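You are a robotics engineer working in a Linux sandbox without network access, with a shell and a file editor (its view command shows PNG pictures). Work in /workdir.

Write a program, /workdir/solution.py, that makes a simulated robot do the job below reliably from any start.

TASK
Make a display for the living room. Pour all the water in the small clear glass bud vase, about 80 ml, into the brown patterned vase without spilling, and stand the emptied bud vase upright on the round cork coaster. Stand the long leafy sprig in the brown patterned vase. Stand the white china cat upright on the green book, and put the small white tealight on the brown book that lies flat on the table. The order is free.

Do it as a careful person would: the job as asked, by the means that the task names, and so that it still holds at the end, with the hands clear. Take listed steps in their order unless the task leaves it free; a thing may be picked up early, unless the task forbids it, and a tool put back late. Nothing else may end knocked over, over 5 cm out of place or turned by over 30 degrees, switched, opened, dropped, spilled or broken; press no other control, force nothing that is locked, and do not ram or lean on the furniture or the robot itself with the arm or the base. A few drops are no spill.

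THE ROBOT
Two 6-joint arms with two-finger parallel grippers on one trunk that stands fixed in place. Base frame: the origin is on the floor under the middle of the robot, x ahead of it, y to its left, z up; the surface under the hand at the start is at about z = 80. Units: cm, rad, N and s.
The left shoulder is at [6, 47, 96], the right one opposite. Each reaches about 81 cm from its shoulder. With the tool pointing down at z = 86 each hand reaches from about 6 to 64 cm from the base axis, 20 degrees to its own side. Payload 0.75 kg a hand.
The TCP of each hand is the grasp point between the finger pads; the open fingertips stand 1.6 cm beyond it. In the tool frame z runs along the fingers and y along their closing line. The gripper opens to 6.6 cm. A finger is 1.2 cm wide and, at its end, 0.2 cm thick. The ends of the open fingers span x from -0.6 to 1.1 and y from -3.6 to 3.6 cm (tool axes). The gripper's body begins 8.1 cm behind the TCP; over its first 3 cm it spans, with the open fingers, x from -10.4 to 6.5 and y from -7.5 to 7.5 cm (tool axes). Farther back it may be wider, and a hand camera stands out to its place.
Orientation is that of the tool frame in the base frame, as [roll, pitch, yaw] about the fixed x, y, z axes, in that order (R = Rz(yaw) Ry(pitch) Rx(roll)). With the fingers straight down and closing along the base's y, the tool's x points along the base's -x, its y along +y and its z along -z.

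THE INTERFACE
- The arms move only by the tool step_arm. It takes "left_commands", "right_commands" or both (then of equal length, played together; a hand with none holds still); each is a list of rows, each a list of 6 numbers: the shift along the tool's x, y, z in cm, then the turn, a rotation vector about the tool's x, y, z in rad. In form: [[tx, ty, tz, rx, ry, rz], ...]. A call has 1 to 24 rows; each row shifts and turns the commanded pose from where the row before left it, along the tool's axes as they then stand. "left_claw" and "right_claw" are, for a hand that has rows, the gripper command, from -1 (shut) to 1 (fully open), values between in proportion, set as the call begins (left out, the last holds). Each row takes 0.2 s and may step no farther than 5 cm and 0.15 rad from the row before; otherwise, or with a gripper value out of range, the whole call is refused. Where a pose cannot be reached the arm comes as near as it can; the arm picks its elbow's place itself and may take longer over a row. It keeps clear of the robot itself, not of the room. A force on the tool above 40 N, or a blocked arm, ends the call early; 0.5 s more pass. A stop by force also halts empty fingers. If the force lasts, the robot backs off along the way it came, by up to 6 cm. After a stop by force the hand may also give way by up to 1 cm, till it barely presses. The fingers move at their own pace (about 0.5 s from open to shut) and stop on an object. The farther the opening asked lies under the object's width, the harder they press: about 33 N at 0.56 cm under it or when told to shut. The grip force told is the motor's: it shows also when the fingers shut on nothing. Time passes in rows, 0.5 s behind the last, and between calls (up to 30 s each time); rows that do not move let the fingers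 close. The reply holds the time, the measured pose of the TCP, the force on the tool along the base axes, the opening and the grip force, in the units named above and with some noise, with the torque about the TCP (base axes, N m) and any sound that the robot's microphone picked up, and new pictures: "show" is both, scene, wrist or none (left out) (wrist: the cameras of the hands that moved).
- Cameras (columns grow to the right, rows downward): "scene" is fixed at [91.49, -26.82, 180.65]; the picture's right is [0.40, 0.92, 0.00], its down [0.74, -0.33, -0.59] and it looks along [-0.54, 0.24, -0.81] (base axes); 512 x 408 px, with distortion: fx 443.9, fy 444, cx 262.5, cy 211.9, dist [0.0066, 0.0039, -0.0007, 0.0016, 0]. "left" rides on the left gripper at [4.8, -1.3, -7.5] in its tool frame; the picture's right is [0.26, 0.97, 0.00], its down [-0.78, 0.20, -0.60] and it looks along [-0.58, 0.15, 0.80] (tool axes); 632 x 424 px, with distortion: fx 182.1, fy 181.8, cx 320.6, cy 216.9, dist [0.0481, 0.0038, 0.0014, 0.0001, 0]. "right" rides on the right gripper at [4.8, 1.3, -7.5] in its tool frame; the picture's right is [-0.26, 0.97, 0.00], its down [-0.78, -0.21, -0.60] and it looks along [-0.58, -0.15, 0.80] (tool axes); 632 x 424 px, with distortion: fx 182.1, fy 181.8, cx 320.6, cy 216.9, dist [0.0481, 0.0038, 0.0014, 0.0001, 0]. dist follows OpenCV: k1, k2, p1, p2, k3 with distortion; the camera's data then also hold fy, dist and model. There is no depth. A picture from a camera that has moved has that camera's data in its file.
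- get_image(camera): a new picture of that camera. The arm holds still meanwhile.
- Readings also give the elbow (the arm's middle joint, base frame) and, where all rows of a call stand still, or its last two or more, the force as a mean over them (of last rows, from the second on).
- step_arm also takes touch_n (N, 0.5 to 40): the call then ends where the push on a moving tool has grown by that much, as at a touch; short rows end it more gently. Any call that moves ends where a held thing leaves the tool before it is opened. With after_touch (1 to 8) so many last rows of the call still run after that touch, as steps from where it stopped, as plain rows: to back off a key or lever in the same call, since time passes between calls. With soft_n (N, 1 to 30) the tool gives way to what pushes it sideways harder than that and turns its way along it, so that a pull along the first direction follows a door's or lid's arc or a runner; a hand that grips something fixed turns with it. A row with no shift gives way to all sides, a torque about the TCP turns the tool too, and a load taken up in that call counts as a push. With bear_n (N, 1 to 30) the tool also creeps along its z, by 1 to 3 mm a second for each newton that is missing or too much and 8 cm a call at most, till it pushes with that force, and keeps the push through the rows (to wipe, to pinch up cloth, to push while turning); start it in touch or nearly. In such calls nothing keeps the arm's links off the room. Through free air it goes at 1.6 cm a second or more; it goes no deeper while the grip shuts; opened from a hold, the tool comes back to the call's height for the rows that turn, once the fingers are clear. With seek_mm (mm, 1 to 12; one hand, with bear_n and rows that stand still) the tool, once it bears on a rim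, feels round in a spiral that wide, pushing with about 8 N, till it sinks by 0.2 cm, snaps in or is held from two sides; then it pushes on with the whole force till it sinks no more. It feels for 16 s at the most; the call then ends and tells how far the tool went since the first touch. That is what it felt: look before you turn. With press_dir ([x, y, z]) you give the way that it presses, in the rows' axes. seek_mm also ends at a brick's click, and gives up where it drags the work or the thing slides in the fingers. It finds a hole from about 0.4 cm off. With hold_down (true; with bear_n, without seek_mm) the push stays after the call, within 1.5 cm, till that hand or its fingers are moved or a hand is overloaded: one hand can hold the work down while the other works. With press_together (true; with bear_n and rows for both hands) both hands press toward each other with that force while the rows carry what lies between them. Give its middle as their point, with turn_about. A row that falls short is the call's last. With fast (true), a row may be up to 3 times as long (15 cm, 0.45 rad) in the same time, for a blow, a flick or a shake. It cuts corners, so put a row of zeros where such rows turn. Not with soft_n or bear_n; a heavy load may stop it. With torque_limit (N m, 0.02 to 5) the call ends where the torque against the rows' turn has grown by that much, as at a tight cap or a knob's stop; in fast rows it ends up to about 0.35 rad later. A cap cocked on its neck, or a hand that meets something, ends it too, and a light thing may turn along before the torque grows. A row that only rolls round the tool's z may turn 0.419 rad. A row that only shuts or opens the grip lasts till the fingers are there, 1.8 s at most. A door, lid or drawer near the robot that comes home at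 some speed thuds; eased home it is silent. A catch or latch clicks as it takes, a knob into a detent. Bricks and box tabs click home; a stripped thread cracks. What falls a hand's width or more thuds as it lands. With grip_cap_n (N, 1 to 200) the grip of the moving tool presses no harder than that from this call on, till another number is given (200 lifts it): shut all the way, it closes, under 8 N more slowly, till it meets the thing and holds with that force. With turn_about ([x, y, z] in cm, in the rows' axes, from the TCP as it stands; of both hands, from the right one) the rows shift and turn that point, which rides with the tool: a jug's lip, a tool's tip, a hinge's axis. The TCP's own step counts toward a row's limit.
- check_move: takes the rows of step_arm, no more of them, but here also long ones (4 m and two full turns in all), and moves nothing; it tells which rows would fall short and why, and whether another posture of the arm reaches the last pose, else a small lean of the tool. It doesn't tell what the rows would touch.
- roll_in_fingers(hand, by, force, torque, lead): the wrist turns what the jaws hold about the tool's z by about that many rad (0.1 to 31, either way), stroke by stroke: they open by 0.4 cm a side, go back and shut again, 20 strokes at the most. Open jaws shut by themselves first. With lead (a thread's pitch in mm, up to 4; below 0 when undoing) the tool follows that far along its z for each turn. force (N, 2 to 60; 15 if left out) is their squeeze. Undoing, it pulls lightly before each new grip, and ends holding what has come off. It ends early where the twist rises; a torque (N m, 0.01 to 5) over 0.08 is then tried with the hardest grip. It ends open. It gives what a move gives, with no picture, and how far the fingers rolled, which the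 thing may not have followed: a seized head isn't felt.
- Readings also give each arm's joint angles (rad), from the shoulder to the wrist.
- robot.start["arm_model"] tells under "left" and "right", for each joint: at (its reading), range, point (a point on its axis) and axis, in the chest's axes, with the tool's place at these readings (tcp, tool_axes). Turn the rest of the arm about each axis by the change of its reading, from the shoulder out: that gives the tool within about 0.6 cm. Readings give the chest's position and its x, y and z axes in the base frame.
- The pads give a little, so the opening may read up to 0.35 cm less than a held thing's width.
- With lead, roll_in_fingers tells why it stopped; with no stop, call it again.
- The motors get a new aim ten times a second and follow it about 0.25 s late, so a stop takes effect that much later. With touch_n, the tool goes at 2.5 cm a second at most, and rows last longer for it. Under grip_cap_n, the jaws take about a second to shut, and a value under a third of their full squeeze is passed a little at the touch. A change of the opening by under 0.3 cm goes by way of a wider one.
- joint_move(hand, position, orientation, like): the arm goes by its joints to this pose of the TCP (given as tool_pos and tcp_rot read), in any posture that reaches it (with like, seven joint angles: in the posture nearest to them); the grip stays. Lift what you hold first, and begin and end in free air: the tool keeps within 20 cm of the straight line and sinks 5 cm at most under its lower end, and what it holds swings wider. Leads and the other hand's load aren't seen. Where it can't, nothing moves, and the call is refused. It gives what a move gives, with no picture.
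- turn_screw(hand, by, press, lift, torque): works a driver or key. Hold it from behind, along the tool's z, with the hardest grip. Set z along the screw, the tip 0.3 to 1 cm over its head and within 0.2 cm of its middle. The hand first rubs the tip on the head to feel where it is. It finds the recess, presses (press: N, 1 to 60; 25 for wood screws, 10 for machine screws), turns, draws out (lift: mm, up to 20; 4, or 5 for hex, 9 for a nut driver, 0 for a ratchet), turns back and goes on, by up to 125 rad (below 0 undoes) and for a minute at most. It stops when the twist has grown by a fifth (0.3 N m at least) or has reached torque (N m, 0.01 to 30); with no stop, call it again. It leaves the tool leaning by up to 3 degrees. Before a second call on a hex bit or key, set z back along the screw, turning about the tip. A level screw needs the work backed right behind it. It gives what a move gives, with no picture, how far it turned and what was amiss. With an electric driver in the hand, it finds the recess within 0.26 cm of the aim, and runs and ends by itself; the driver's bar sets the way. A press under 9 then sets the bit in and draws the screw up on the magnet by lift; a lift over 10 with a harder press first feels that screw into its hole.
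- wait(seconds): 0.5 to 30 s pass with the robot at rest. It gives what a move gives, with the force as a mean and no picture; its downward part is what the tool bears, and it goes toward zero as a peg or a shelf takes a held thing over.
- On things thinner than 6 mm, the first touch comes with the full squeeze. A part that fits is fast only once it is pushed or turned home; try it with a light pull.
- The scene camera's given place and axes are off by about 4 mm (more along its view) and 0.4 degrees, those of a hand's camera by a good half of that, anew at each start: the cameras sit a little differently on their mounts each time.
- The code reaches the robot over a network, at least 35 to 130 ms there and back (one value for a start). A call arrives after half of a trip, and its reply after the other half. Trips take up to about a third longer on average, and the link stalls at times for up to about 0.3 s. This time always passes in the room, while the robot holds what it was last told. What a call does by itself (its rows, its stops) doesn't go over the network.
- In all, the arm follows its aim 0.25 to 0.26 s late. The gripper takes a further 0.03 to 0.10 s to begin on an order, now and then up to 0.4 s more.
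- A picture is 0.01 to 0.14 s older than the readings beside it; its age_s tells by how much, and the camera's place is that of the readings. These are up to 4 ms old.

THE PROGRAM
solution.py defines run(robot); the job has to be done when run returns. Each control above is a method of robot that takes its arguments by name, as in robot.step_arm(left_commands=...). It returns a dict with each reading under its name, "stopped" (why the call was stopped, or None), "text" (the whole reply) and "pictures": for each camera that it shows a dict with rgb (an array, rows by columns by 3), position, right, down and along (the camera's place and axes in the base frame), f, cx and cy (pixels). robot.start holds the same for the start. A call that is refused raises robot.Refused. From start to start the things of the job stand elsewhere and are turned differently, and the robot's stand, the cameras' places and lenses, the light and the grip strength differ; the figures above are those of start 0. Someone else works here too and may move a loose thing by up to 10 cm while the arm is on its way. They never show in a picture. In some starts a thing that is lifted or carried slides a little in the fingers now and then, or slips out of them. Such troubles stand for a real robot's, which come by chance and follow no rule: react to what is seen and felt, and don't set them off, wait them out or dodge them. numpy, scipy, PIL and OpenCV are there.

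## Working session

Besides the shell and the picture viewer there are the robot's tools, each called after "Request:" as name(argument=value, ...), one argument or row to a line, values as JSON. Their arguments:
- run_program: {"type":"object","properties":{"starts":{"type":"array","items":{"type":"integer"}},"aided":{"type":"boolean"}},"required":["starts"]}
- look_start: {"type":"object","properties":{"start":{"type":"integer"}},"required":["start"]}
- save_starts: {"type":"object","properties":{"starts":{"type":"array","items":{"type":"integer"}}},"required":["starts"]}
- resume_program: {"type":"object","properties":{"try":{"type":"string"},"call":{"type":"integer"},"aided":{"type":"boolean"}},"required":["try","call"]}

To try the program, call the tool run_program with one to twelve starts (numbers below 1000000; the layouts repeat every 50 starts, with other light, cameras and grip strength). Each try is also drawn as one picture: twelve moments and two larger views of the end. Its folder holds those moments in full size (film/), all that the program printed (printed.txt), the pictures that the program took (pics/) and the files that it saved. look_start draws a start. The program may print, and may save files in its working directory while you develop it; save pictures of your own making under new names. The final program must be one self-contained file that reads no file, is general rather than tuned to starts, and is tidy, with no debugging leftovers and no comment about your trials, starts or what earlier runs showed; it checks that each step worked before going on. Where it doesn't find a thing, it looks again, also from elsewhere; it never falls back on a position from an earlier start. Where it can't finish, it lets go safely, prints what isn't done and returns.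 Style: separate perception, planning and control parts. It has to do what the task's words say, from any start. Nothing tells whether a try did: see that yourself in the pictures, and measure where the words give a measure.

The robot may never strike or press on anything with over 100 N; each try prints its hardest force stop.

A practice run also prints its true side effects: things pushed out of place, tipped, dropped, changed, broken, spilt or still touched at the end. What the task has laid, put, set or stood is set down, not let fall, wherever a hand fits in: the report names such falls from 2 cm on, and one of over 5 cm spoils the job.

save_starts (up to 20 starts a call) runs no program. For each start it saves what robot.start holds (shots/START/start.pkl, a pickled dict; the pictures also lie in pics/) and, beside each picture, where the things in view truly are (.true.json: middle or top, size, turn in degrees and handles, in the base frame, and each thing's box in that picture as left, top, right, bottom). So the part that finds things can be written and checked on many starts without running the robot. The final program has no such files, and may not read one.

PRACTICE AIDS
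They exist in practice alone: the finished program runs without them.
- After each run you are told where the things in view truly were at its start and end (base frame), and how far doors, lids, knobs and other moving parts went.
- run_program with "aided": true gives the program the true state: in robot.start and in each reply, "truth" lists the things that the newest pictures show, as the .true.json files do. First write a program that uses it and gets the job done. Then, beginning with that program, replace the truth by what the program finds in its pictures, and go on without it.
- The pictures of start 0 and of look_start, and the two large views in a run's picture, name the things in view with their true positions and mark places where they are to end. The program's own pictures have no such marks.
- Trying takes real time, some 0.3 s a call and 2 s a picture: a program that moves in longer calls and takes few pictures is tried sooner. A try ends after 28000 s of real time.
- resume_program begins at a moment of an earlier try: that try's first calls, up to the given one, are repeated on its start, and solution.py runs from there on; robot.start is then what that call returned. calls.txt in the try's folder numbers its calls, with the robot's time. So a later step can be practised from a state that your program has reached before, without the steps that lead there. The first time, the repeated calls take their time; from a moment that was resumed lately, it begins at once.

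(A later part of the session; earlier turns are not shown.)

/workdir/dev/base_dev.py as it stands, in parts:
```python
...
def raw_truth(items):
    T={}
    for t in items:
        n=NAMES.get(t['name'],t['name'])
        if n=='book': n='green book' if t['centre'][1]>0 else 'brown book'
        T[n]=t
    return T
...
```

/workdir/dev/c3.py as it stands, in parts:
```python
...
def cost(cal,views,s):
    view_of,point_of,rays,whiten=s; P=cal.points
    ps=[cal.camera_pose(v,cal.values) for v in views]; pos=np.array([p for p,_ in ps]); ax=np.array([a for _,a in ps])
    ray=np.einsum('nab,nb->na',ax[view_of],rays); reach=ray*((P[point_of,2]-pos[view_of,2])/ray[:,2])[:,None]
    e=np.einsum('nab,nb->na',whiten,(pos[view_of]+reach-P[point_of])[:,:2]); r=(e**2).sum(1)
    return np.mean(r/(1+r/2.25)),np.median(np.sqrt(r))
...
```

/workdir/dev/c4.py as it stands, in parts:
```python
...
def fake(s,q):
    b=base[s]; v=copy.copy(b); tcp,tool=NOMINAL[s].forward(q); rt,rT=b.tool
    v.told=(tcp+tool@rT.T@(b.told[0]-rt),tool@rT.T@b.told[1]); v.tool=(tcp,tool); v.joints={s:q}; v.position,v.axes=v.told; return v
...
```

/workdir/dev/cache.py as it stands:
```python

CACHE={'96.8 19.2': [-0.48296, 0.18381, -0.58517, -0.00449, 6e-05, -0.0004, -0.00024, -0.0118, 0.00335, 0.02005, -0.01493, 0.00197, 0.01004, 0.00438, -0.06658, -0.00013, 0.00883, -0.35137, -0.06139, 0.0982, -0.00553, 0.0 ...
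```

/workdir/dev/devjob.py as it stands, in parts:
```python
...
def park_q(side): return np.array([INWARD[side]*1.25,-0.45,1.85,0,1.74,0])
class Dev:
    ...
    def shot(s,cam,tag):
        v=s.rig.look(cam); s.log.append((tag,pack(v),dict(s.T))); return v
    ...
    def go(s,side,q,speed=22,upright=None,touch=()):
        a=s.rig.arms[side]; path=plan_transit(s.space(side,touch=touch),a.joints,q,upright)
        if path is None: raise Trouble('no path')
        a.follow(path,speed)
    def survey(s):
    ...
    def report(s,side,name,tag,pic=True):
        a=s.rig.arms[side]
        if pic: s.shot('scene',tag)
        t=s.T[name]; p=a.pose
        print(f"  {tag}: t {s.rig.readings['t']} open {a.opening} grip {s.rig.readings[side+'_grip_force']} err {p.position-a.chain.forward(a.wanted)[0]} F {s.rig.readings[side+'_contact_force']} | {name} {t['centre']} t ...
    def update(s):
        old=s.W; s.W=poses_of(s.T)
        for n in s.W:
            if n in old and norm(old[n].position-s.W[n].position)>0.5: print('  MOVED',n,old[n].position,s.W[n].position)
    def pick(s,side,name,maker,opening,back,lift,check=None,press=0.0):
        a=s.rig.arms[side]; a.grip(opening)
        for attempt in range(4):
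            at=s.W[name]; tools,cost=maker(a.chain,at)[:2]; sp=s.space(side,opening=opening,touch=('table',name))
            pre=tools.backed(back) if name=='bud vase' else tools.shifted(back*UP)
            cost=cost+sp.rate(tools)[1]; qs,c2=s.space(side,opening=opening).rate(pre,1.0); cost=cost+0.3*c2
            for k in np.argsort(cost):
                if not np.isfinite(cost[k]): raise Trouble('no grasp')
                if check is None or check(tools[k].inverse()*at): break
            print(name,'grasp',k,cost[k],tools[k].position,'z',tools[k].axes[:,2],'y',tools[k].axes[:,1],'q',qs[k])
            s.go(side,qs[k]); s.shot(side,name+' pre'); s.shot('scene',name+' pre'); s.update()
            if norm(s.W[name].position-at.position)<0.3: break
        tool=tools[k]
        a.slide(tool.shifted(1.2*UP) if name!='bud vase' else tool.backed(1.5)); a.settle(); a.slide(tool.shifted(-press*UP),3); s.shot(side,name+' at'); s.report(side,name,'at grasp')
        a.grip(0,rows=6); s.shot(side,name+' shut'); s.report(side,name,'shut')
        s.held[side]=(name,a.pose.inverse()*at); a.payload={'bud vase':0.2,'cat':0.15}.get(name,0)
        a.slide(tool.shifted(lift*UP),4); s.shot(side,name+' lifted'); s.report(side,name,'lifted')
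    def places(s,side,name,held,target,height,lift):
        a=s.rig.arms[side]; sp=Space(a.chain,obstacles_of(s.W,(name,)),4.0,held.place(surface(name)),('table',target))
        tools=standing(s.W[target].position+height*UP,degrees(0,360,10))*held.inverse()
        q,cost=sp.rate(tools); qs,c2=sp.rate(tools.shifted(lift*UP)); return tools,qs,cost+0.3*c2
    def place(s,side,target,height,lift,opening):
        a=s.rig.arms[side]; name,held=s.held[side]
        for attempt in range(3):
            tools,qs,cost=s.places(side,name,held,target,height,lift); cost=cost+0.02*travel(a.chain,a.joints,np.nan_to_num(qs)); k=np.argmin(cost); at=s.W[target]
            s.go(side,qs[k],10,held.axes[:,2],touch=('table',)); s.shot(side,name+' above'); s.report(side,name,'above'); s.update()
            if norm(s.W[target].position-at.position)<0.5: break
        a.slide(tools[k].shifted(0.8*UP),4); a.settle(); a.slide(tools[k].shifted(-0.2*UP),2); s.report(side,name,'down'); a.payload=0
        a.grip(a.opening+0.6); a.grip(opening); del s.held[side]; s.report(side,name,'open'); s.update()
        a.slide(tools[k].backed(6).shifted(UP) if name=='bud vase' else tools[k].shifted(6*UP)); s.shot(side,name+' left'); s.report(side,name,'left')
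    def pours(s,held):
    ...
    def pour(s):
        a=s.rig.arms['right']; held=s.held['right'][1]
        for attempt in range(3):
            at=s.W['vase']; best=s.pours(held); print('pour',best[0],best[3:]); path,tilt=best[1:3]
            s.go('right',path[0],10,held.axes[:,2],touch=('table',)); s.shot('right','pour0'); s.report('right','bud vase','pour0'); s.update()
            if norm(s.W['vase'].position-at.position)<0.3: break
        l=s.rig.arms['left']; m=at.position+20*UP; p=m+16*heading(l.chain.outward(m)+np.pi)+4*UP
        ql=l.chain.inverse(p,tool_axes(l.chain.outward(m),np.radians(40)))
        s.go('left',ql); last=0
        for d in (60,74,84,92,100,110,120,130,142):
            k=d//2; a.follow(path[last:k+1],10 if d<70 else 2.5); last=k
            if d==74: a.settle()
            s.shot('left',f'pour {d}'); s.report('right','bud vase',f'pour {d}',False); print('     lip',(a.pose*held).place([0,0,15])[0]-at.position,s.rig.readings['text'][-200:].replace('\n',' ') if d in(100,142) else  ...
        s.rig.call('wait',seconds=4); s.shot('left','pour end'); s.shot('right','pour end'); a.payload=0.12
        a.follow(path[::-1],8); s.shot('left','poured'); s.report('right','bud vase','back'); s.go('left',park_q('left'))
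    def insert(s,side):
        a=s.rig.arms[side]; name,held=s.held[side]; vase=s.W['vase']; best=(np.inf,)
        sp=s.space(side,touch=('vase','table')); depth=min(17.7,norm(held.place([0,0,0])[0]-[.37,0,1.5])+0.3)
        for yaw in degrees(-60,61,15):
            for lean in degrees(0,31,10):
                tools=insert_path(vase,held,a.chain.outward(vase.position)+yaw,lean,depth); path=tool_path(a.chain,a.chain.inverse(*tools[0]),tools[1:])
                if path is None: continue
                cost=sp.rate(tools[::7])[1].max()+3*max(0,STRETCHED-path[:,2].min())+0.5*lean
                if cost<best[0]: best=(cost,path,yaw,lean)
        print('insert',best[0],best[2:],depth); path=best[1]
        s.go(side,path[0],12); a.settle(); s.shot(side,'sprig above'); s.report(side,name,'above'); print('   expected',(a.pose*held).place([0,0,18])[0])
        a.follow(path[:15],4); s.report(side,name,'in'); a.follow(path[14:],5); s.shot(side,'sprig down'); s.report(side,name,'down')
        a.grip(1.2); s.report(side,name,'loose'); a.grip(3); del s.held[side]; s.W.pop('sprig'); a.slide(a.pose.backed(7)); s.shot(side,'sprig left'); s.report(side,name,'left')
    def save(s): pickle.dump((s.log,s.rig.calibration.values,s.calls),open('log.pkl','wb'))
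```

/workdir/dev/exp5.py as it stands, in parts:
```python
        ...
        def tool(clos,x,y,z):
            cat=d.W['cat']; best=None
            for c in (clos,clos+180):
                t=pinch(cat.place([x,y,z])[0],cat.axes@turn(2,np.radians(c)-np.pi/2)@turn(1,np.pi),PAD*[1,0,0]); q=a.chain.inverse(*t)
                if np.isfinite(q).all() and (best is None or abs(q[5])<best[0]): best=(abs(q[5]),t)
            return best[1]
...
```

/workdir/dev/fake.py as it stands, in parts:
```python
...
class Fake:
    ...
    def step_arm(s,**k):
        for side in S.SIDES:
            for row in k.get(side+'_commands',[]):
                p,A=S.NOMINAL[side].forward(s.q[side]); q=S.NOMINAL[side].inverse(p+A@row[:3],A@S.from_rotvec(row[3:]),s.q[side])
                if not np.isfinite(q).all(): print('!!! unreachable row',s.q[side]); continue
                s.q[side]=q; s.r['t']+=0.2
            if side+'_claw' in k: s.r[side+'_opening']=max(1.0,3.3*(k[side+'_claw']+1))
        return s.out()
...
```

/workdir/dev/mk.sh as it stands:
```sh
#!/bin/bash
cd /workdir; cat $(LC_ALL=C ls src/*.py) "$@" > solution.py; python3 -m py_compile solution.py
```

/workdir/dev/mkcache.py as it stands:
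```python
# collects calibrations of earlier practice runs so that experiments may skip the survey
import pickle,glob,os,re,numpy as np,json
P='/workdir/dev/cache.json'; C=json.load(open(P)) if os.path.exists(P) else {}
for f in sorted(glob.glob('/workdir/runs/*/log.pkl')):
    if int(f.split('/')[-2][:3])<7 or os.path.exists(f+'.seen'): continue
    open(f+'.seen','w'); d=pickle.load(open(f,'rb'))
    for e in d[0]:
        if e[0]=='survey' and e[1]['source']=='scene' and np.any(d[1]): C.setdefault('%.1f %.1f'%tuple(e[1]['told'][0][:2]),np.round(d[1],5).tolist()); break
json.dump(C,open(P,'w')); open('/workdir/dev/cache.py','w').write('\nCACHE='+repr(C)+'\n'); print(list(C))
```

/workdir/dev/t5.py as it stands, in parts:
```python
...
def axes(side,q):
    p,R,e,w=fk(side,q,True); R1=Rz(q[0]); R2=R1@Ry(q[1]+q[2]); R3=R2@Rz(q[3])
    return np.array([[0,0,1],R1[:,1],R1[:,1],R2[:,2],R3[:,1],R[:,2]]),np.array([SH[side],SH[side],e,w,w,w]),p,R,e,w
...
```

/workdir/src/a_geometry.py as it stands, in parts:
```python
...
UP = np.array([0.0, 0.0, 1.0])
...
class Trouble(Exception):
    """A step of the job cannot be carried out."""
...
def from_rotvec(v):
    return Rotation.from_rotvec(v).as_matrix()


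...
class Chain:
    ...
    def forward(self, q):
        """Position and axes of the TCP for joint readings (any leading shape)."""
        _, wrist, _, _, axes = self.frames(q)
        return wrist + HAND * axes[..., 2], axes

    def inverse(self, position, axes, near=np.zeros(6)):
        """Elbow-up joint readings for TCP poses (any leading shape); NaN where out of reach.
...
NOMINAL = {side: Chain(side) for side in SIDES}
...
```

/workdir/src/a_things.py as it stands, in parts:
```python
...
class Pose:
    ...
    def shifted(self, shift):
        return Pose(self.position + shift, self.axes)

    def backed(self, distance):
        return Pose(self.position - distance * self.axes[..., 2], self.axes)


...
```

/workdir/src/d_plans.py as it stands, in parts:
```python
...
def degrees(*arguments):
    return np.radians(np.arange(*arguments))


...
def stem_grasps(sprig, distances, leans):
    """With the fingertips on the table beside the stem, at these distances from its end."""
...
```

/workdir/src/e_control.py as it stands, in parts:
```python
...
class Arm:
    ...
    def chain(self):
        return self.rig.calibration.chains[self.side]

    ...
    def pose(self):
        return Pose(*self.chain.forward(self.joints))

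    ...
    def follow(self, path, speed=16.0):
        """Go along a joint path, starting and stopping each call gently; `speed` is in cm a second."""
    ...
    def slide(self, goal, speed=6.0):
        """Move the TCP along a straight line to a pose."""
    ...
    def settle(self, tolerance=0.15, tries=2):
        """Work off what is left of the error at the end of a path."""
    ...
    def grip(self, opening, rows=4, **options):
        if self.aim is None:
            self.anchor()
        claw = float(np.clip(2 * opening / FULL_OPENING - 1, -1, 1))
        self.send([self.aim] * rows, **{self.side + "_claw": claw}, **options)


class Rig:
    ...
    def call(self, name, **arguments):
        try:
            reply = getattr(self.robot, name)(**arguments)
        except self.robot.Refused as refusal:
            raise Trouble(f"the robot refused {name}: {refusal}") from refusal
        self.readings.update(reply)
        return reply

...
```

Request:
run_program(
  starts=[9,5],
  aided=true,
)

```text
start 9: the program ran to its end; ended at 106 s after 72 calls; force stops 0; side effects: none; picture: runs/009_start9/film.png
truly, at the start (base frame, cm): bud vase middle [49.6, -30.3, 87.5], turned 173.0 degrees; brown patterned vase middle [47.6, -3.7, 89.5], turned 8.0 degrees; coaster middle [35.8, -18.9, 80.3], turned -119.0 degrees; bay sprig middle [60.1, -6.0, 80.5], turned 0.0 degrees; white china cat middle [33.5, 14.6, 85.1], turned -125.0 degrees; book middle [33.5, 30.2, 81.2], turned -180.0 degrees; tealight middle [29.1, -8.0, 80.8], turned 168.0 degrees; book middle [33.5, -41.8, 81.2], turned -180.0 degrees
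truly, at the end (base frame, cm): bud vase middle [49.6, -30.3, 87.5], turned 173.0 degrees; brown patterned vase middle [47.6, -3.6, 89.5], turned 9.0 degrees; coaster middle [35.8, -18.9, 80.3], turned -119.0 degrees; bay sprig middle [47.7, -5.4, 98.2], turned 116.0 degrees; white china cat middle [33.5, 14.6, 85.1], turned -125.0 degrees; book middle [33.5, 30.2, 81.2], turned -180.0 degrees; tealight middle [29.1, -8.0, 80.8], turned 168.0 degrees; book middle [33.5, -41.8, 81.2], turned -180.0 degrees
truly, parts that move: water mister trigger turns from 0 (shut) to 20 (open) degrees: -0 at the start, -0 to -0 on the way, -0 at the end; third table drawer slides from 0 (shut) to 340 (open) mm: 0 at the start, 0 to 0 on the way, 0 at the end; second table drawer slides from 0 (shut) to 340 (open) mm: 0 at the start, 0 to 0 on the way, 0 at the end
y [-0.98  0.   -0.17] q [-0.46  0.97  0.81 -0.46  1.04 -1.85]
  at grasp: t 39.0 open 1.66 grip 1.3 err [0.05 0.07 0.42] F [9.1, -2.6, 11.8] | sprig [60.1, -6.0, 80.5] tilt 90 yaw 0.0 z [79.6, 81.3] in tool [14.54  0.26  9.08]
  shut: t 41.2 open 0.45 grip 33.6 err [ 0.11 -0.03  0.37] F [12.6, -3.2, 10.5] | sprig [60.4, -6.1, 80.5] tilt 90 yaw 0.0 z [79.6, 81.4] in tool [14.53  0.18  9.1 ]
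  lifted: t 43.3 open 0.45 grip 32.9 err [0.07 0.09 0.12] F [0.4, 0.6, -8.7] | sprig [60.3, -5.9, 83.3] tilt 90 yaw 0.0 z [82.6, 84.0] in tool [14.45  0.2   9.09]
  down: t 45.5 open 0.45 grip 33.3 err [-0.12 -0.04 -0.07] F [-4.8, 2.5, 6.4] | sprig [60.1, -6.0, 80.5] tilt 89 yaw 0.0 z [79.7, 81.3] in tool [14.59  0.16  8.95]
  left: t 49.2 open 1.64 grip 0.0 err [0.06 0.11 0.05] F [-0.2, 0.3, -7.8] | sprig [60.1, -6.0, 80.5] tilt 90 yaw 0.0 z [79.6, 81.3] in tool [12.98  1.46 12.54]
sprig grasp 244 1.9171351846262779 [60.28 -6.1  81.8 ] z [ 0.06  0.71 -0.7 ] y [-1.    0.   -0.09] q [ 0.45  1.13  0.6   0.8   1.09 -1.36]
  at grasp: t 71.1 open 1.6 grip 0.8 err [ 0.18 -0.    0.37] F [-1.3, -2.1, 7.3] | sprig [60.1, -6.0, 80.5] tilt 90 yaw 0.0 z [79.6, 81.3] in tool [0.91 0.5  1.04]
  shut: t 73.2 open 0.42 grip 32.6 err [0.21 0.05 0.37] F [-26.7, -12.9, 8.1] | sprig [60.4, -6.0, 80.5] tilt 90 yaw 0.0 z [79.6, 81.3] in tool [0.96 0.24 1.02]
  lifted: t 76.2 open 0.42 grip 32.4 err [ 0.3  -0.05  0.33] F [-0.3, -0.1, -9.3] | sprig [60.5, -6.1, 86.6] tilt 89 yaw 0.0 z [85.7, 87.6] in tool [1.03 0.23 1.11]
insert 0.2363130237101287 (np.float64(-0.2617993877991494), np.float64(0.17453292519943295)) 17.548542596711737
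  above: t 88.0 open 0.42 grip 33.1 err [ 0.08  0.   -0.05] F [14.0, 17.2, 10.7] | sprig [44.3, -5.1, 118.6] tilt 10 yaw 117.0 z [100.7, 136.4] in tool [ 0.8  -0.28  0.84]
   expected [ 45.    -5.31 118.67]
  in: t 90.9 open 0.42 grip 32.9 err [-0.03  0.02  0.3 ] F [11.3, 13.9, 5.5] | sprig [44.2, -5.1, 113.3] tilt 10 yaw 117.0 z [95.5, 131.2] in tool [ 0.73 -0.26  0.88]
  down: t 94.8 open 0.42 grip 32.7 err [-0.06  0.15  0.61] F [-2.1, -0.7, 10.3] | sprig [46.1, -3.9, 100.0] tilt 4 yaw 117.0 z [82.0, 118.0] in tool [ 0.76 -0.17  0.87]
  loose: t 96.6 open 1.25 grip 0.0 err [ 0.14 -0.09  0.59] F [-3.9, -5.6, 6.2] | sprig [45.8, -4.6, 98.5] tilt 6 yaw 109.0 z [80.4, 116.6] in tool [-0.79 -0.05  1.35]
  left: t 100.7 open 3.04 grip 0.1 err [ 0.   -0.05  0.04] F [11.9, 14.6, 0.9] | sprig [47.7, -5.4, 98.2] tilt 14 yaw 116.0 z [79.9, 116.5] in tool [-0.39  1.51  9.5 ]

start 5: the program ran to its end; ended at 234 s after 119 calls; force stops 0; side effects: none; picture: runs/009_start5/film.png
truly, at the start (base frame, cm): bud vase middle [55.4, -23.1, 87.5], turned 35.0 degrees; brown patterned vase middle [49.2, -4.1, 89.5], turned 57.0 degrees; coaster middle [39.4, -23.0, 80.3], turned 167.0 degrees; bay sprig middle [65.1, -6.0, 80.5], turned 0.0 degrees; white china cat middle [36.2, 9.0, 85.1], turned 29.0 degrees; book middle [38.5, 30.2, 81.2], turned -180.0 degrees; tealight middle [38.2, -5.9, 80.8], turned 43.0 degrees; book middle [38.5, -41.8, 81.2], turned -180.0 degrees
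truly, at the end (base frame, cm): bud vase middle [55.4, -23.1, 87.5], turned 35.0 degrees; brown patterned vase middle [49.2, -4.0, 89.5], turned 58.0 degrees; coaster middle [39.4, -23.0, 80.3], turned 167.0 degrees; bay sprig middle [49.3, -5.8, 98.2], turned 116.0 degrees; white china cat middle [36.2, 9.0, 85.1], turned 29.0 degrees; book middle [38.5, 30.2, 81.2], turned -180.0 degrees; tealight middle [38.2, -5.9, 80.8], turned 43.0 degrees; book middle [38.5, -41.8, 81.2], turned -180.0 degrees
truly, parts that move: water mister trigger turns from 0 (shut) to 20 (open) degrees: -0 at the start, -0 to -0 on the way, -0 at the end; third table drawer slides from 0 (shut) to 340 (open) mm: 0 at the start, 0 to 0 on the way, 0 at the end; radio tuning knob turns from 0 (shut) to 270 (open) degrees: 0 at the start, 0 to 0 on the way, 0 at the end; radio volume knob turns from 0 (shut) to 270 (open) degrees: 0 at the start, 0 to 0 on the way, 0 at the end; second table drawer slides from 0 (shut) to 340 (open) mm: 0 at the start, 0 to 0 on the way, 0 at the end
3] z [ 0.3  -0.47 -0.83] y [-0.94  0.   -0.34] q [-0.44  1.09  0.6  -0.45  0.99 -1.85]
  at grasp: t 166.4 open 1.77 grip 3.4 err [0.2  0.32 0.66] F [13.2, -3.7, 16.7] | sprig [65.1, -6.0, 80.5] tilt 90 yaw 0.0 z [79.6, 81.3] in tool [14.73  0.68  9.26]
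  shut: t 168.5 open 0.45 grip 27.2 err [0.33 0.18 0.6 ] F [3.5, -1.0, 9.2] | sprig [65.2, -6.0, 80.5] tilt 89 yaw 0.0 z [79.6, 81.3] in tool [14.61  0.74  9.17]
  lifted: t 170.7 open 0.45 grip 27.2 err [ 0.12  0.33 -0.21] F [17.0, -8.3, -8.7] | sprig [65.0, -5.9, 83.0] tilt 90 yaw 0.0 z [82.3, 83.8] in tool [14.79  0.53  8.98]
  down: t 173.0 open 0.45 grip 27.3 err [0.26 0.06 0.49] F [-27.1, 11.4, 8.2] | sprig [65.2, -5.9, 80.5] tilt 89 yaw 0.0 z [79.7, 81.3] in tool [14.79  0.65  9.1 ]
  left: t 176.8 open 1.62 grip 0.1 err [ 0.05  0.2  -0.16] F [-1.2, -0.2, -6.2] | sprig [65.2, -5.9, 80.5] tilt 90 yaw 0.0 z [79.6, 81.3] in tool [13.49  2.41 12.3 ]
sprig grasp 157 4.2537027113110515 [64.94 -6.27 81.47] z [ 0.43  0.5  -0.75] y [0.87 0.   0.5 ] q [0.53 1.08 0.68 0.35 0.74 1.81]
  at grasp: t 202.8 open 1.62 grip 0.3 err [0.06 0.02 0.69] F [9.8, 4.0, 10.6] | sprig [65.2, -5.9, 80.5] tilt 90 yaw 0.0 z [79.6, 81.3] in tool [-0.36 -0.55  1.31]
  shut: t 204.9 open 0.42 grip 27.4 err [-0.04  0.13  0.55] F [-5.6, -4.1, 8.1] | sprig [65.1, -5.8, 80.5] tilt 90 yaw 0.0 z [79.6, 81.3] in tool [-0.31 -0.47  1.2 ]
  lifted: t 207.7 open 0.43 grip 26.8 err [-0.13  0.06  0.07] F [-0.1, -0.2, -8.2] | sprig [65.0, -5.9, 86.3] tilt 90 yaw 0.0 z [85.5, 87.1] in tool [-0.31 -0.46  1.17]
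insert 0.007697144030948315 (np.float64(0.0), np.float64(0.0)) 17.47852275070378
  above: t 218.5 open 0.43 grip 26.9 err [ 0.07  0.02 -0.11] F [-11.9, -11.9, -9.9] | sprig [48.3, -4.0, 118.6] tilt 0 yaw 106.0 z [100.6, 136.6] in tool [-0.03  0.48  1.11]
   expected [ 49.27  -4.08 118.89]
  in: t 221.2 open 0.43 grip 26.8 err [-0.05 -0.04 -0.02] F [13.3, 12.3, 6.2] | sprig [48.2, -4.1, 113.1] tilt 0 yaw 106.0 z [95.1, 131.1] in tool [-0.    0.45  1.11]
  down: t 225.1 open 0.43 grip 26.6 err [-0.11  0.03  0.5 ] F [1.0, 2.1, 10.2] | sprig [48.1, -4.0, 99.8] tilt 1 yaw 107.0 z [81.8, 117.8] in tool [-0.06  0.49  1.06]
  loose: t 226.8 open 1.22 grip 0.5 err [-0.02  0.01  0.59] F [0.3, 1.9, 8.8] | sprig [47.9, -4.7, 98.6] tilt 3 yaw 111.0 z [80.4, 116.7] in tool [1.4  0.19 1.1 ]
  left: t 230.9 open 3.0 grip 0.0 err [ 0.06 -0.1  -0.1 ] F [10.7, 11.3, -3.5] | sprig [49.3, -5.8, 98.2] tilt 14 yaw 116.0 z [79.9, 116.5] in tool [ 1.47 -1.29  8.46]
```

```bash
cd /workdir && python3 dev/mkcache.py; for r in runs/009*; do echo $r; cat $r/printed.txt | cut -c1-220; done
```

```text
['96.8 19.2', '72.0 -55.9', '91.7 27.4']
runs/009_start5
calib True
before [ 0.6   0.2   1.3  -0.    1.   -0.01] aim [ 0.6   0.2   1.28 -0.    1.   -0.  ]
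   STOP stopped in row 1 (right hand): the force on the tool changed by as much as was asked; the commanded pose now lies on the row's line, as far along as the tool got 143.2
stopped in row 1 (right hand): the force on the tool changed by as much as was asked; the commanded pose now lies on the row's line, as far along as the tool got [0.599, 0.202, 1.299, -0.007, 1.002, -0.005] [-8.2, -6.5, 
[0.595, 0.202, 1.297, 0.0, 1.002, -0.007] [50.48, -16.86, 110.3] [-1.6, -0.3, 0.1]
[0.595, 0.166, 1.299, 0.0, 1.049, -0.007] [49.38, -17.66, 111.66] [11.9, 7.4, 2.9]
[0.595, 0.195, 1.297, 0.0, 1.002, -0.007] [50.4, -16.91, 110.65] [-7.5, -6.2, -0.9]
[0.595, 0.168, 1.299, 0.0, 1.049, -0.007] [49.41, -17.61, 111.55] [9.4, 7.3, 0.4]
sprig grasp 186 2.34697913472038 [65.01 11.03 81.53] z [ 0.3  -0.47 -0.83] y [-0.94  0.   -0.34] q [-0.44  1.09  0.6  -0.45  0.99 -1.85]
  at grasp: t 166.4 open 1.77 grip 3.4 err [0.2  0.32 0.66] F [13.2, -3.7, 16.7] | sprig [65.1, -6.0, 80.5] tilt 90 yaw 0.0 z [79.6, 81.3] in tool [14.73  0.68  9.26]
  shut: t 168.5 open 0.45 grip 27.2 err [0.33 0.18 0.6 ] F [3.5, -1.0, 9.2] | sprig [65.2, -6.0, 80.5] tilt 89 yaw 0.0 z [79.6, 81.3] in tool [14.61  0.74  9.17]
  lifted: t 170.7 open 0.45 grip 27.2 err [ 0.12  0.33 -0.21] F [17.0, -8.3, -8.7] | sprig [65.0, -5.9, 83.0] tilt 90 yaw 0.0 z [82.3, 83.8] in tool [14.79  0.53  8.98]
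  down: t 173.0 open 0.45 grip 27.3 err [0.26 0.06 0.49] F [-27.1, 11.4, 8.2] | sprig [65.2, -5.9, 80.5] tilt 89 yaw 0.0 z [79.7, 81.3] in tool [14.79  0.65  9.1 ]
  left: t 176.8 open 1.62 grip 0.1 err [ 0.05  0.2  -0.16] F [-1.2, -0.2, -6.2] | sprig [65.2, -5.9, 80.5] tilt 90 yaw 0.0 z [79.6, 81.3] in tool [13.49  2.41 12.3 ]
sprig grasp 157 4.2537027113110515 [64.94 -6.27 81.47] z [ 0.43  0.5  -0.75] y [0.87 0.   0.5 ] q [0.53 1.08 0.68 0.35 0.74 1.81]
  at grasp: t 202.8 open 1.62 grip 0.3 err [0.06 0.02 0.69] F [9.8, 4.0, 10.6] | sprig [65.2, -5.9, 80.5] tilt 90 yaw 0.0 z [79.6, 81.3] in tool [-0.36 -0.55  1.31]
  shut: t 204.9 open 0.42 grip 27.4 err [-0.04  0.13  0.55] F [-5.6, -4.1, 8.1] | sprig [65.1, -5.8, 80.5] tilt 90 yaw 0.0 z [79.6, 81.3] in tool [-0.31 -0.47  1.2 ]
  lifted: t 207.7 open 0.43 grip 26.8 err [-0.13  0.06  0.07] F [-0.1, -0.2, -8.2] | sprig [65.0, -5.9, 86.3] tilt 90 yaw 0.0 z [85.5, 87.1] in tool [-0.31 -0.46  1.17]
insert 0.007697144030948315 (np.float64(0.0), np.float64(0.0)) 17.47852275070378
  above: t 218.5 open 0.43 grip 26.9 err [ 0.07  0.02 -0.11] F [-11.9, -11.9, -9.9] | sprig [48.3, -4.0, 118.6] tilt 0 yaw 106.0 z [100.6, 136.6] in tool [-0.03  0.48  1.11]
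   expected [ 49.27  -4.08 118.89]
  in: t 221.2 open 0.43 grip 26.8 err [-0.05 -0.04 -0.02] F [13.3, 12.3, 6.2] | sprig [48.2, -4.1, 113.1] tilt 0 yaw 106.0 z [95.1, 131.1] in tool [-0.    0.45  1.11]
  down: t 225.1 open 0.43 grip 26.6 err [-0.11  0.03  0.5 ] F [1.0, 2.1, 10.2] | sprig [48.1, -4.0, 99.8] tilt 1 yaw 107.0 z [81.8, 117.8] in tool [-0.06  0.49  1.06]
  loose: t 226.8 open 1.22 grip 0.5 err [-0.02  0.01  0.59] F [0.3, 1.9, 8.8] | sprig [47.9, -4.7, 98.6] tilt 3 yaw 111.0 z [80.4, 116.7] in tool [1.4  0.19 1.1 ]
  left: t 230.9 open 3.0 grip 0.0 err [ 0.06 -0.1  -0.1 ] F [10.7, 11.3, -3.5] | sprig [49.3, -5.8, 98.2] tilt 14 yaw 116.0 z [79.9, 116.5] in tool [ 1.47 -1.29  8.46]
runs/009_start9
before [ 0.6  0.2  1.3  0.   1.  -0. ] aim [ 0.6   0.2   1.28  0.    1.   -0.  ]
   STOP stopped in row 1 (right hand): the force on the tool changed by as much as was asked; the commanded pose now lies on the row's line, as far along as the tool got 16.1
stopped in row 1 (right hand): the force on the tool changed by as much as was asked; the commanded pose now lies on the row's line, as far along as the tool got [0.6, 0.202, 1.299, 0.002, 1.0, -0.002] [-3.3, -3.0, -3.1]
[0.599, 0.202, 1.299, 0.002, 1.0, -0.002] [50.34, -16.64, 110.33] [-9.1, -5.8, -6.8]
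[0.599, 0.173, 1.297, 0.003, 1.061, -0.002] [49.21, -17.48, 111.24] [-0.6, 0.6, -8.5]
[0.599, 0.195, 1.295, 0.003, 1.012, -0.002] [50.15, -16.82, 110.71] [-13.6, -8.7, -6.9]
[0.599, 0.169, 1.293, 0.003, 1.058, -0.003] [49.25, -17.5, 111.53] [7.0, 6.7, -1.2]
sprig grasp 190 0.9800204893080793 [60.2  11.03 81.52] z [ 0.15 -0.47 -0.87] y [-0.98  0.   -0.17] q [-0.46  0.97  0.81 -0.46  1.04 -1.85]
  at grasp: t 39.0 open 1.66 grip 1.3 err [0.05 0.07 0.42] F [9.1, -2.6, 11.8] | sprig [60.1, -6.0, 80.5] tilt 90 yaw 0.0 z [79.6, 81.3] in tool [14.54  0.26  9.08]
  shut: t 41.2 open 0.45 grip 33.6 err [ 0.11 -0.03  0.37] F [12.6, -3.2, 10.5] | sprig [60.4, -6.1, 80.5] tilt 90 yaw 0.0 z [79.6, 81.4] in tool [14.53  0.18  9.1 ]
  lifted: t 43.3 open 0.45 grip 32.9 err [0.07 0.09 0.12] F [0.4, 0.6, -8.7] | sprig [60.3, -5.9, 83.3] tilt 90 yaw 0.0 z [82.6, 84.0] in tool [14.45  0.2   9.09]
  down: t 45.5 open 0.45 grip 33.3 err [-0.12 -0.04 -0.07] F [-4.8, 2.5, 6.4] | sprig [60.1, -6.0, 80.5] tilt 89 yaw 0.0 z [79.7, 81.3] in tool [14.59  0.16  8.95]
  left: t 49.2 open 1.64 grip 0.0 err [0.06 0.11 0.05] F [-0.2, 0.3, -7.8] | sprig [60.1, -6.0, 80.5] tilt 90 yaw 0.0 z [79.6, 81.3] in tool [12.98  1.46 12.54]
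sprig grasp 244 1.9171351846262779 [60.28 -6.1  81.8 ] z [ 0.06  0.71 -0.7 ] y [-1.    0.   -0.09] q [ 0.45  1.13  0.6   0.8   1.09 -1.36]
  at grasp: t 71.1 open 1.6 grip 0.8 err [ 0.18 -0.    0.37] F [-1.3, -2.1, 7.3] | sprig [60.1, -6.0, 80.5] tilt 90 yaw 0.0 z [79.6, 81.3] in tool [0.91 0.5  1.04]
  shut: t 73.2 open 0.42 grip 32.6 err [0.21 0.05 0.37] F [-26.7, -12.9, 8.1] | sprig [60.4, -6.0, 80.5] tilt 90 yaw 0.0 z [79.6, 81.3] in tool [0.96 0.24 1.02]
  lifted: t 76.2 open 0.42 grip 32.4 err [ 0.3  -0.05  0.33] F [-0.3, -0.1, -9.3] | sprig [60.5, -6.1, 86.6] tilt 89 yaw 0.0 z [85.7, 87.6] in tool [1.03 0.23 1.11]
insert 0.2363130237101287 (np.float64(-0.2617993877991494), np.float64(0.17453292519943295)) 17.548542596711737
  above: t 88.0 open 0.42 grip 33.1 err [ 0.08  0.   -0.05] F [14.0, 17.2, 10.7] | sprig [44.3, -5.1, 118.6] tilt 10 yaw 117.0 z [100.7, 136.4] in tool [ 0.8  -0.28  0.84]
   expected [ 45.    -5.31 118.67]
  in: t 90.9 open 0.42 grip 32.9 err [-0.03  0.02  0.3 ] F [11.3, 13.9, 5.5] | sprig [44.2, -5.1, 113.3] tilt 10 yaw 117.0 z [95.5, 131.2] in tool [ 0.73 -0.26  0.88]
  down: t 94.8 open 0.42 grip 32.7 err [-0.06  0.15  0.61] F [-2.1, -0.7, 10.3] | sprig [46.1, -3.9, 100.0] tilt 4 yaw 117.0 z [82.0, 118.0] in tool [ 0.76 -0.17  0.87]
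  loose: t 96.6 open 1.25 grip 0.0 err [ 0.14 -0.09  0.59] F [-3.9, -5.6, 6.2] | sprig [45.8, -4.6, 98.5] tilt 6 yaw 109.0 z [80.4, 116.6] in tool [-0.79 -0.05  1.35]
  left: t 100.7 open 3.04 grip 0.1 err [ 0.   -0.05  0.04] F [11.9, 14.6, 0.9] | sprig [47.7, -5.4, 98.2] tilt 14 yaw 116.0 z [79.9, 116.5] in tool [-0.39  1.51  9.5 ]
```

```bash
cd /workdir && python3 - <<'E'
s=open('dev/devjob.py').read()
a=s.index("        l=s.rig.arms['left']; m=at.position"); b=s.index("    def insert(")
s=s[:a]+'''        last=0
        for d in (74,96,116,142):
            k=d//2; a.follow(path[last:k+1],10 if d<80 else 2.5); last=k
            if d==74: a.settle()
            s.shot('right',f'pour {d}'); s.report('right','bud vase',f'pour {d}',False)
        s.rig.call('wait',seconds=4); s.shot('right','pour end'); a.payload=0.12
        a.follow(path[::-1],8); s.report('right','bud vase','back')
'''+s[b:]
s=s.replace("-[.37,0,1.5])+0.3)","-[.37,0,1.5])-0.5)")
s=s.replace("s.shot(side,name+' at'); s.report(side,name,'at grasp')","")
s=s.replace("a.slide(tool.shifted(-press*UP),3); \n","a.slide(tool.shifted(-press*UP),3)\n")
s=s.replace("s.shot(side,name+' shut'); s.report(side,name,'shut')","s.shot(side,name+' shut'); s.report(side,name,'shut',False)")
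s=s.replace("s.report(side,name,'lifted')","s.report(side,name,'lifted',False)")
s=s.replace("; s.report(side,name,'down'); a.payload=0","; s.shot(side,name+' down'); s.report(side,name,'down',False); a.payload=0")
s=s.replace("; s.report(side,name,'open'); s.update()","")
s=s.replace("s.shot(side,name+' left'); s.report(side,name,'left')","s.shot(side,name+' left'); s.report(side,name,'left',False); s.update()")
s=s.replace("if n in old and norm","if n in old and n not in [h[0] for h in s.held.values()] and norm")
s=s.replace("""{a.opening} grip {s.rig.readings[side+'_grip_force']} err {p.position-a.chain.forward(a.wanted)[0]} F {s.rig.readings[side+'_contact_force']} |""","""{a.opening} grip {s.rig.readings[side+'_grip_force']} err {p.position-a.chain.forward(a.wanted)[0]} |""").replace(" z {t['foot_top_z']}","")
s=s.replace("print(name,'grasp',k,cost[k],tools[k].position,'z',tools[k].axes[:,2],'y',tools[k].axes[:,1],'q',qs[k])","print(name,'grasp %.2f'%cost[k],'q',qs[k])")
s=s.replace("; print('   expected',(a.pose*held).place([0,0,18])[0])","").replace("s.report(side,name,'in'); ","").replace("s.report(side,name,'loose'); ","")
open('dev/devjob.py','w').write(s)
E
cat > dev/exp7.py <<'E'

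def run(robot):
    d=Dev(robot); A=d.rig.arms; del CACHE[d.key if d.key in CACHE else next(iter(CACHE))]
    def cat():
        d.pick('left','cat',cat_grasps,6.6,5,4.5,lambda h:np.isfinite(d.places('left','cat',h,'green book',2.4,2)[2].min()))
        d.place('left','green book',2.4,2,6.0)
    def tea(): d.pick('right','tealight',tealight_grasps,6.0,5,4.5); d.place('right','brown book',2.4,2,5.5)
    def bud():
        d.pick('right','bud vase',bud_grasps,5.0,7,3.5,lambda h:np.isfinite(d.places('right','bud vase',h,'coaster',0.6,2)[2].min()) and np.isfinite(d.pours(h)[0]))
        d.pour(); d.place('right','coaster',0.6,2.5,5.0)
    def sprig(): d.pick('right','sprig',lambda ch,p:stem_grasps(p,[17.3],degrees(0,56,5)),1.6,3,6,press=0.15); d.insert('right')
    try:
        d.survey(); d.update()
        for side,name,step in (('left','cat',cat),('right','tealight',tea),('right','bud vase',bud),('right','sprig',sprig)):
            for attempt in range(2):
                try: step(); break
                except Interrupted as e:
                    print('INTERRUPTED',[l for l in d.calls[-1][2]['text'].split('\n') if 'sound' in l or 'hear' in l]); d.shot(side,'lost'); d.report(side,name,'lost'); d.held={}; A[side].payload=0
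                    d.rig.call('wait',seconds=2); d.report(side,name,'later'); d.update(); A[side].grip(6.6); A[side].slide(A[side].pose.backed(5).shifted(3*UP))
                    if d.T[name]['tilt']>20 and name!='sprig': break
                except Trouble as e: print('TROUBLE',name,e); break
            if side=='left' or name=='sprig': d.go(side,park_q(side))
        d.shot('scene','end')
    except Trouble as e: print('TROUBLE',e); d.shot('scene','trouble')
    finally: d.save(); print('\n'*3+' '*2500)
E
dev/mk.sh dev/base_dev.py dev/cache.py dev/devjob.py dev/exp7.py; python3 dev/fake.py 0 1 | cut -c1-200 | grep -v "^  "
```

```text
!!! unreachable row [1.04 0.32 0.61 0.   2.19 1.04]
!!! unreachable row [1.04 0.32 0.61 0.   2.19 1.04]
!!! unreachable row [1.04 0.32 0.61 0.   2.19 1.04]
!!! unreachable row [1.04 0.32 0.61 0.   2.19 1.04]
!!! unreachable row [1.04 0.32 0.61 0.   2.19 1.04]
!!! unreachable row [1.04 0.32 0.61 0.   2.19 1.04]
!!! unreachable row [1.04 0.32 0.61 0.   2.19 1.04]
!!! unreachable row [1.04 0.32 0.61 0.   2.19 1.04]
!!! unreachable row [1.04 0.32 0.61 0.   2.19 1.04]
!!! unreachable row [ 0.76  0.33  0.48 -0.13  1.97 -1.03]
!!! unreachable row [-0.98 -1.07  2.25  0.91  2.05  2.5 ]
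!!! unreachable row [-0.98 -1.07  2.25  0.91  2.05  2.5 ]
!!! unreachable row [-0.98 -1.07  2.25  0.91  2.05  2.5 ]
!!! unreachable row [-0.98 -1.07  2.25  0.91  2.05  2.5 ]
!!! unreachable row [-0.98 -1.07  2.25  0.91  2.05  2.5 ]
!!! unreachable row [-1.06 -1.1   2.25  0.91  2.11  2.44]
!!! unreachable row [-1.06 -1.1   2.25  0.91  2.11  2.44]
!!! unreachable row [-1.06 -1.1   2.25  0.91  2.11  2.44]
!!! unreachable row [-1.06 -1.1   2.25  0.91  2.11  2.44]
!!! unreachable row [ 1.34  0.44  0.49 -0.87  1.77  0.92]
!!! unreachable row [ 1.27  0.55  0.46 -0.79  1.88  1.51]
!!! unreachable row [ 1.27  0.48  0.42 -0.76  1.89  1.42]
calib True
cat grasp 0.03 q [-0.88  0.09  1.87 -0.    1.18  0.71]
TROUBLE tealight no grasp
bud vase grasp 0.21 q [ 0.65  0.28  2.32  0.   -0.77 -0.  ]
pour 0.932859471296247 (-1, np.float64(0.0), np.float64(0.70770263671875), np.float64(4.390128707885742))
TROUBLE bud vase no path
sprig grasp 2.95 q [0.65 1.06 0.68 0.26 0.77 1.98]
insert 0.2207825161877957 (np.float64(0.0), np.float64(0.17453292519943295)) 17.7
TROUBLE sprig the right arm cannot follow a straight line



calls 88 pics 46
!!! unreachable row [1.04 0.29 0.66 0.   2.18 1.04]
!!! unreachable row [1.04 0.29 0.66 0.   2.18 1.04]
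!!! unreachable row [1.04 0.29 0.66 0.   2.18 1.04]
!!! unreachable row [1.04 0.29 0.66 0.   2.18 1.04]
!!! unreachable row [1.04 0.29 0.66 0.   2.18 1.04]
!!! unreachable row [1.04 0.29 0.66 0.   2.18 1.04]
!!! unreachable row [1.04 0.29 0.66 0.   2.18 1.04]
!!! unreachable row [1.04 0.29 0.66 0.   2.18 1.04]
!!! unreachable row [1.04 0.29 0.66 0.   2.18 1.04]
!!! unreachable row [ 0.75  0.32  0.5  -0.13  1.96 -1.18]
!!! unreachable row [-1.   -1.14  2.27  0.93  2.11  2.65]
!!! unreachable row [-1.   -1.14  2.27  0.93  2.11  2.65]
!!! unreachable row [-1.   -1.14  2.27  0.93  2.11  2.65]
!!! unreachable row [-1.   -1.14  2.27  0.93  2.11  2.65]
!!! unreachable row [-1.   -1.14  2.27  0.93  2.11  2.65]
!!! unreachable row [-1.   -1.14  2.27  0.93  2.11  2.65]
!!! unreachable row [ 1.78 -0.97  2.33 -0.34  1.78 -2.94]
!!! unreachable row [ 1.78 -0.97  2.33 -0.34  1.78 -2.94]
!!! unreachable row [ 1.78 -0.97  2.33 -0.34  1.78 -2.94]
!!! unreachable row [ 1.78 -0.97  2.33 -0.34  1.78 -2.94]
!!! unreachable row [ 1.78 -0.97  2.33 -0.34  1.78 -2.94]
!!! unreachable row [ 1.78 -0.97  2.33 -0.34  1.78 -2.94]
!!! unreachable row [ 1.78 -0.97  2.33 -0.34  1.78 -2.94]
!!! unreachable row [ 1.78 -0.97  2.33 -0.34  1.78 -2.94]
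!!! unreachable row [ 1.78 -0.97  2.33 -0.34  1.78 -2.94]
!!! unreachable row [ 1.78 -0.97  2.33 -0.34  1.78 -2.94]
!!! unreachable row [ 1.78 -0.97  2.33 -0.34  1.78 -2.94]
!!! unreachable row [ 1.78 -0.97  2.33 -0.34  1.78 -2.94]
!!! unreachable row [ 1.78 -0.97  2.33 -0.34  1.78 -2.94]
!!! unreachable row [ 1.78 -0.97  2.33 -0.34  1.78 -2.94]
!!! unreachable row [ 1.78 -0.97  2.33 -0.34  1.78 -2.94]
!!! unreachable row [ 1.78 -0.97  2.33 -0.34  1.78 -2.94]
!!! unreachable row [ 1.78 -0.97  2.33 -0.34  1.78 -2.94]
!!! unreachable row [ 1.78 -0.97  2.33 -0.34  1.78 -2.94]
!!! unreachable row [ 1.78 -0.97  2.33 -0.34  1.78 -2.94]
!!! unreachable row [ 1.78 -0.97  2.33 -0.34  1.78 -2.94]
!!! unreachable row [ 1.78 -0.97  2.33 -0.34  1.78 -2.94]
!!! unreachable row [ 1.78 -0.97  2.33 -0.34  1.78 -2.94]
!!! unreachable row [ 1.78 -0.97  2.33 -0.34  1.78 -2.94]
!!! unreachable row [ 1.78 -0.97  2.33 -0.34  1.78 -2.94]
!!! unreachable row [ 1.78 -0.97  2.33 -0.34  1.78 -2.94]
!!! unreachable row [ 1.78 -0.97  2.33 -0.34  1.78 -2.94]
!!! unreachable row [ 1.78 -0.97  2.33 -0.34  1.78 -2.94]
!!! unreachable row [ 1.78 -0.97  2.33 -0.34  1.78 -2.94]
!!! unreachable row [ 1.78 -0.97  2.33 -0.34  1.78 -2.94]
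!!! unreachable row [ 1.78 -0.97  2.33 -0.34  1.78 -2.94]
!!! unreachable row [ 1.78 -0.97  2.33 -0.34  1.78 -2.94]
!!! unreachable row [ 1.78 -0.97  2.33 -0.34  1.78 -2.94]
!!! unreachable row [ 1.78 -0.97  2.33 -0.34  1.78 -2.94]
!!! unreachable row [ 1.78 -0.97  2.33 -0.34  1.78 -2.94]
!!! unreachable row [ 1.78 -0.97  2.33 -0.34  1.78 -2.94]
!!! unreachable row [ 1.78 -0.97  2.33 -0.34  1.78 -2.94]
!!! unreachable row [ 1.78 -0.97  2.33 -0.34  1.78 -2.94]
!!! unreachable row [ 1.78 -0.97  2.33 -0.34  1.78 -2.94]
!!! unreachable row [ 1.78 -0.97  2.33 -0.34  1.78 -2.94]
!!! unreachable row [ 1.78 -0.97  2.33 -0.34  1.78 -2.94]
!!! unreachable row [ 1.78 -0.97  2.33 -0.34  1.78 -2.94]
!!! unreachable row [ 1.78 -0.97  2.33 -0.34  1.78 -2.94]
!!! unreachable row [ 1.78 -0.97  2.33 -0.34  1.78 -2.94]
!!! unreachable row [ 1.78 -0.97  2.33 -0.34  1.78 -2.94]
!!! unreachable row [ 1.78 -0.97  2.33 -0.34  1.78 -2.94]
!!! unreachable row [ 1.78 -0.97  2.33 -0.34  1.78 -2.94]
!!! unreachable row [ 1.78 -0.97  2.33 -0.34  1.78 -2.94]
calib True
cat grasp 0.01 q [-0.79  0.47  1.31 -0.    1.36  0.31]
tealight grasp 1.01 q [ 1.09  0.67  1.35 -0.44  0.6  -2.41]
bud vase grasp 0.21 q [ 0.65  0.23  2.41  0.   -0.81 -0.  ]
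pour inf ()


Traceback (most recent call last):
  File "/workdir/dev/fake.py", line 28, in <module>
    f=Fake(int(i)); S.run(f); print('calls',f.n,'pics',f.p)
                    ~~~~~^^^
  File "/workdir/solution.py", line 1119, in run
    try: step(); break
         ~~~~^^
  File "/workdir/solution.py", line 1113, in bud
    d.pour(); d.place('right','coaster',0.6,2.5,5.0)
    ~~~~~~^^
  File "/workdir/solution.py", line 1080, in pour
    at=s.W['vase']; best=s.pours(held); print('pour',best[0],best[3:]); path,tilt=best[1:3]
                                                                        ^^^^^^^^^
ValueError: not enough values to unpack (expected 2, got 0)
```

```bash
cd /workdir && python3 - <<'E'
s=open('dev/fake.py').read()
s=s.replace("p,A=S.NOMINAL[side].forward(s.q[side]); q=S.NOMINAL[side].inverse(p+A@row[:3],A@S.from_rotvec(row[3:]),s.q[side])","p,A=S.NOMINAL[side].forward(s.q[side]); S.JOINT_LOW-=0.11; S.JOINT_HIGH+=0.11; q=S.NOMINAL[side].inverse(p+A@row[:3],A@S.from_rotvec(row[3:]),s.q[side]); S.JOINT_LOW+=0.11; S.JOINT_HIGH-=0.11")
open('dev/fake.py','w').write(s)
s=open('dev/devjob.py').read()
s=s.replace("print('pour',best[0],best[3:]); path,tilt=best[1:3]","print('pour',best[0],best[3:])\n            if len(best)==1: raise Trouble('no pour')\n            path,tilt=best[1:3]")
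s=s.replace("print('insert',best[0],best[2:],depth); path=best[1]","print('insert',best[0],best[2:],depth)\n        if len(best)==1: raise Trouble('no insert')\n        path=best[1]")
open('dev/devjob.py','w').write(s)
E
dev/mk.sh dev/base_dev.py dev/cache.py dev/devjob.py dev/exp7.py; python3 dev/fake.py 0 1 | cut -c1-200 | grep -v "^  " | uniq
```

```text
calib True
cat grasp 0.03 q [-0.88  0.09  1.87 -0.    1.18  0.71]
TROUBLE tealight no grasp
bud vase grasp 0.21 q [ 0.65  0.28  2.32  0.   -0.77 -0.  ]
pour 1.3768357229069685 (-1, np.float64(-1.0471975511965976), np.float64(0.7217330932617188), np.float64(1.6288715362548825))
sprig grasp 4.02 q [ 0.73  1.12  0.55 -0.08  0.86 -0.9 ]
insert 0.2744010612632298 (np.float64(-0.2617993877991494), np.float64(0.0)) 17.7

calls 102 pics 52
calib True
cat grasp 0.01 q [-0.79  0.47  1.31 -0.    1.36  0.31]
tealight grasp 1.01 q [ 1.09  0.67  1.35 -0.44  0.6  -2.41]
bud vase grasp 0.21 q [ 0.65  0.23  2.41  0.   -0.81 -0.  ]
pour 1.3731297153142281 (1, np.float64(1.0471975511965976), np.float64(0.7177963256835938), np.float64(1.6398201942443844))
sprig grasp 1.92 q [ 0.52  1.1   0.58  0.51  1.05 -1.27]
insert 0.2993615467000172 (np.float64(-0.2617993877991494), np.float64(0.17453292519943295)) 17.239455480894204

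calls 115 pics 60
```

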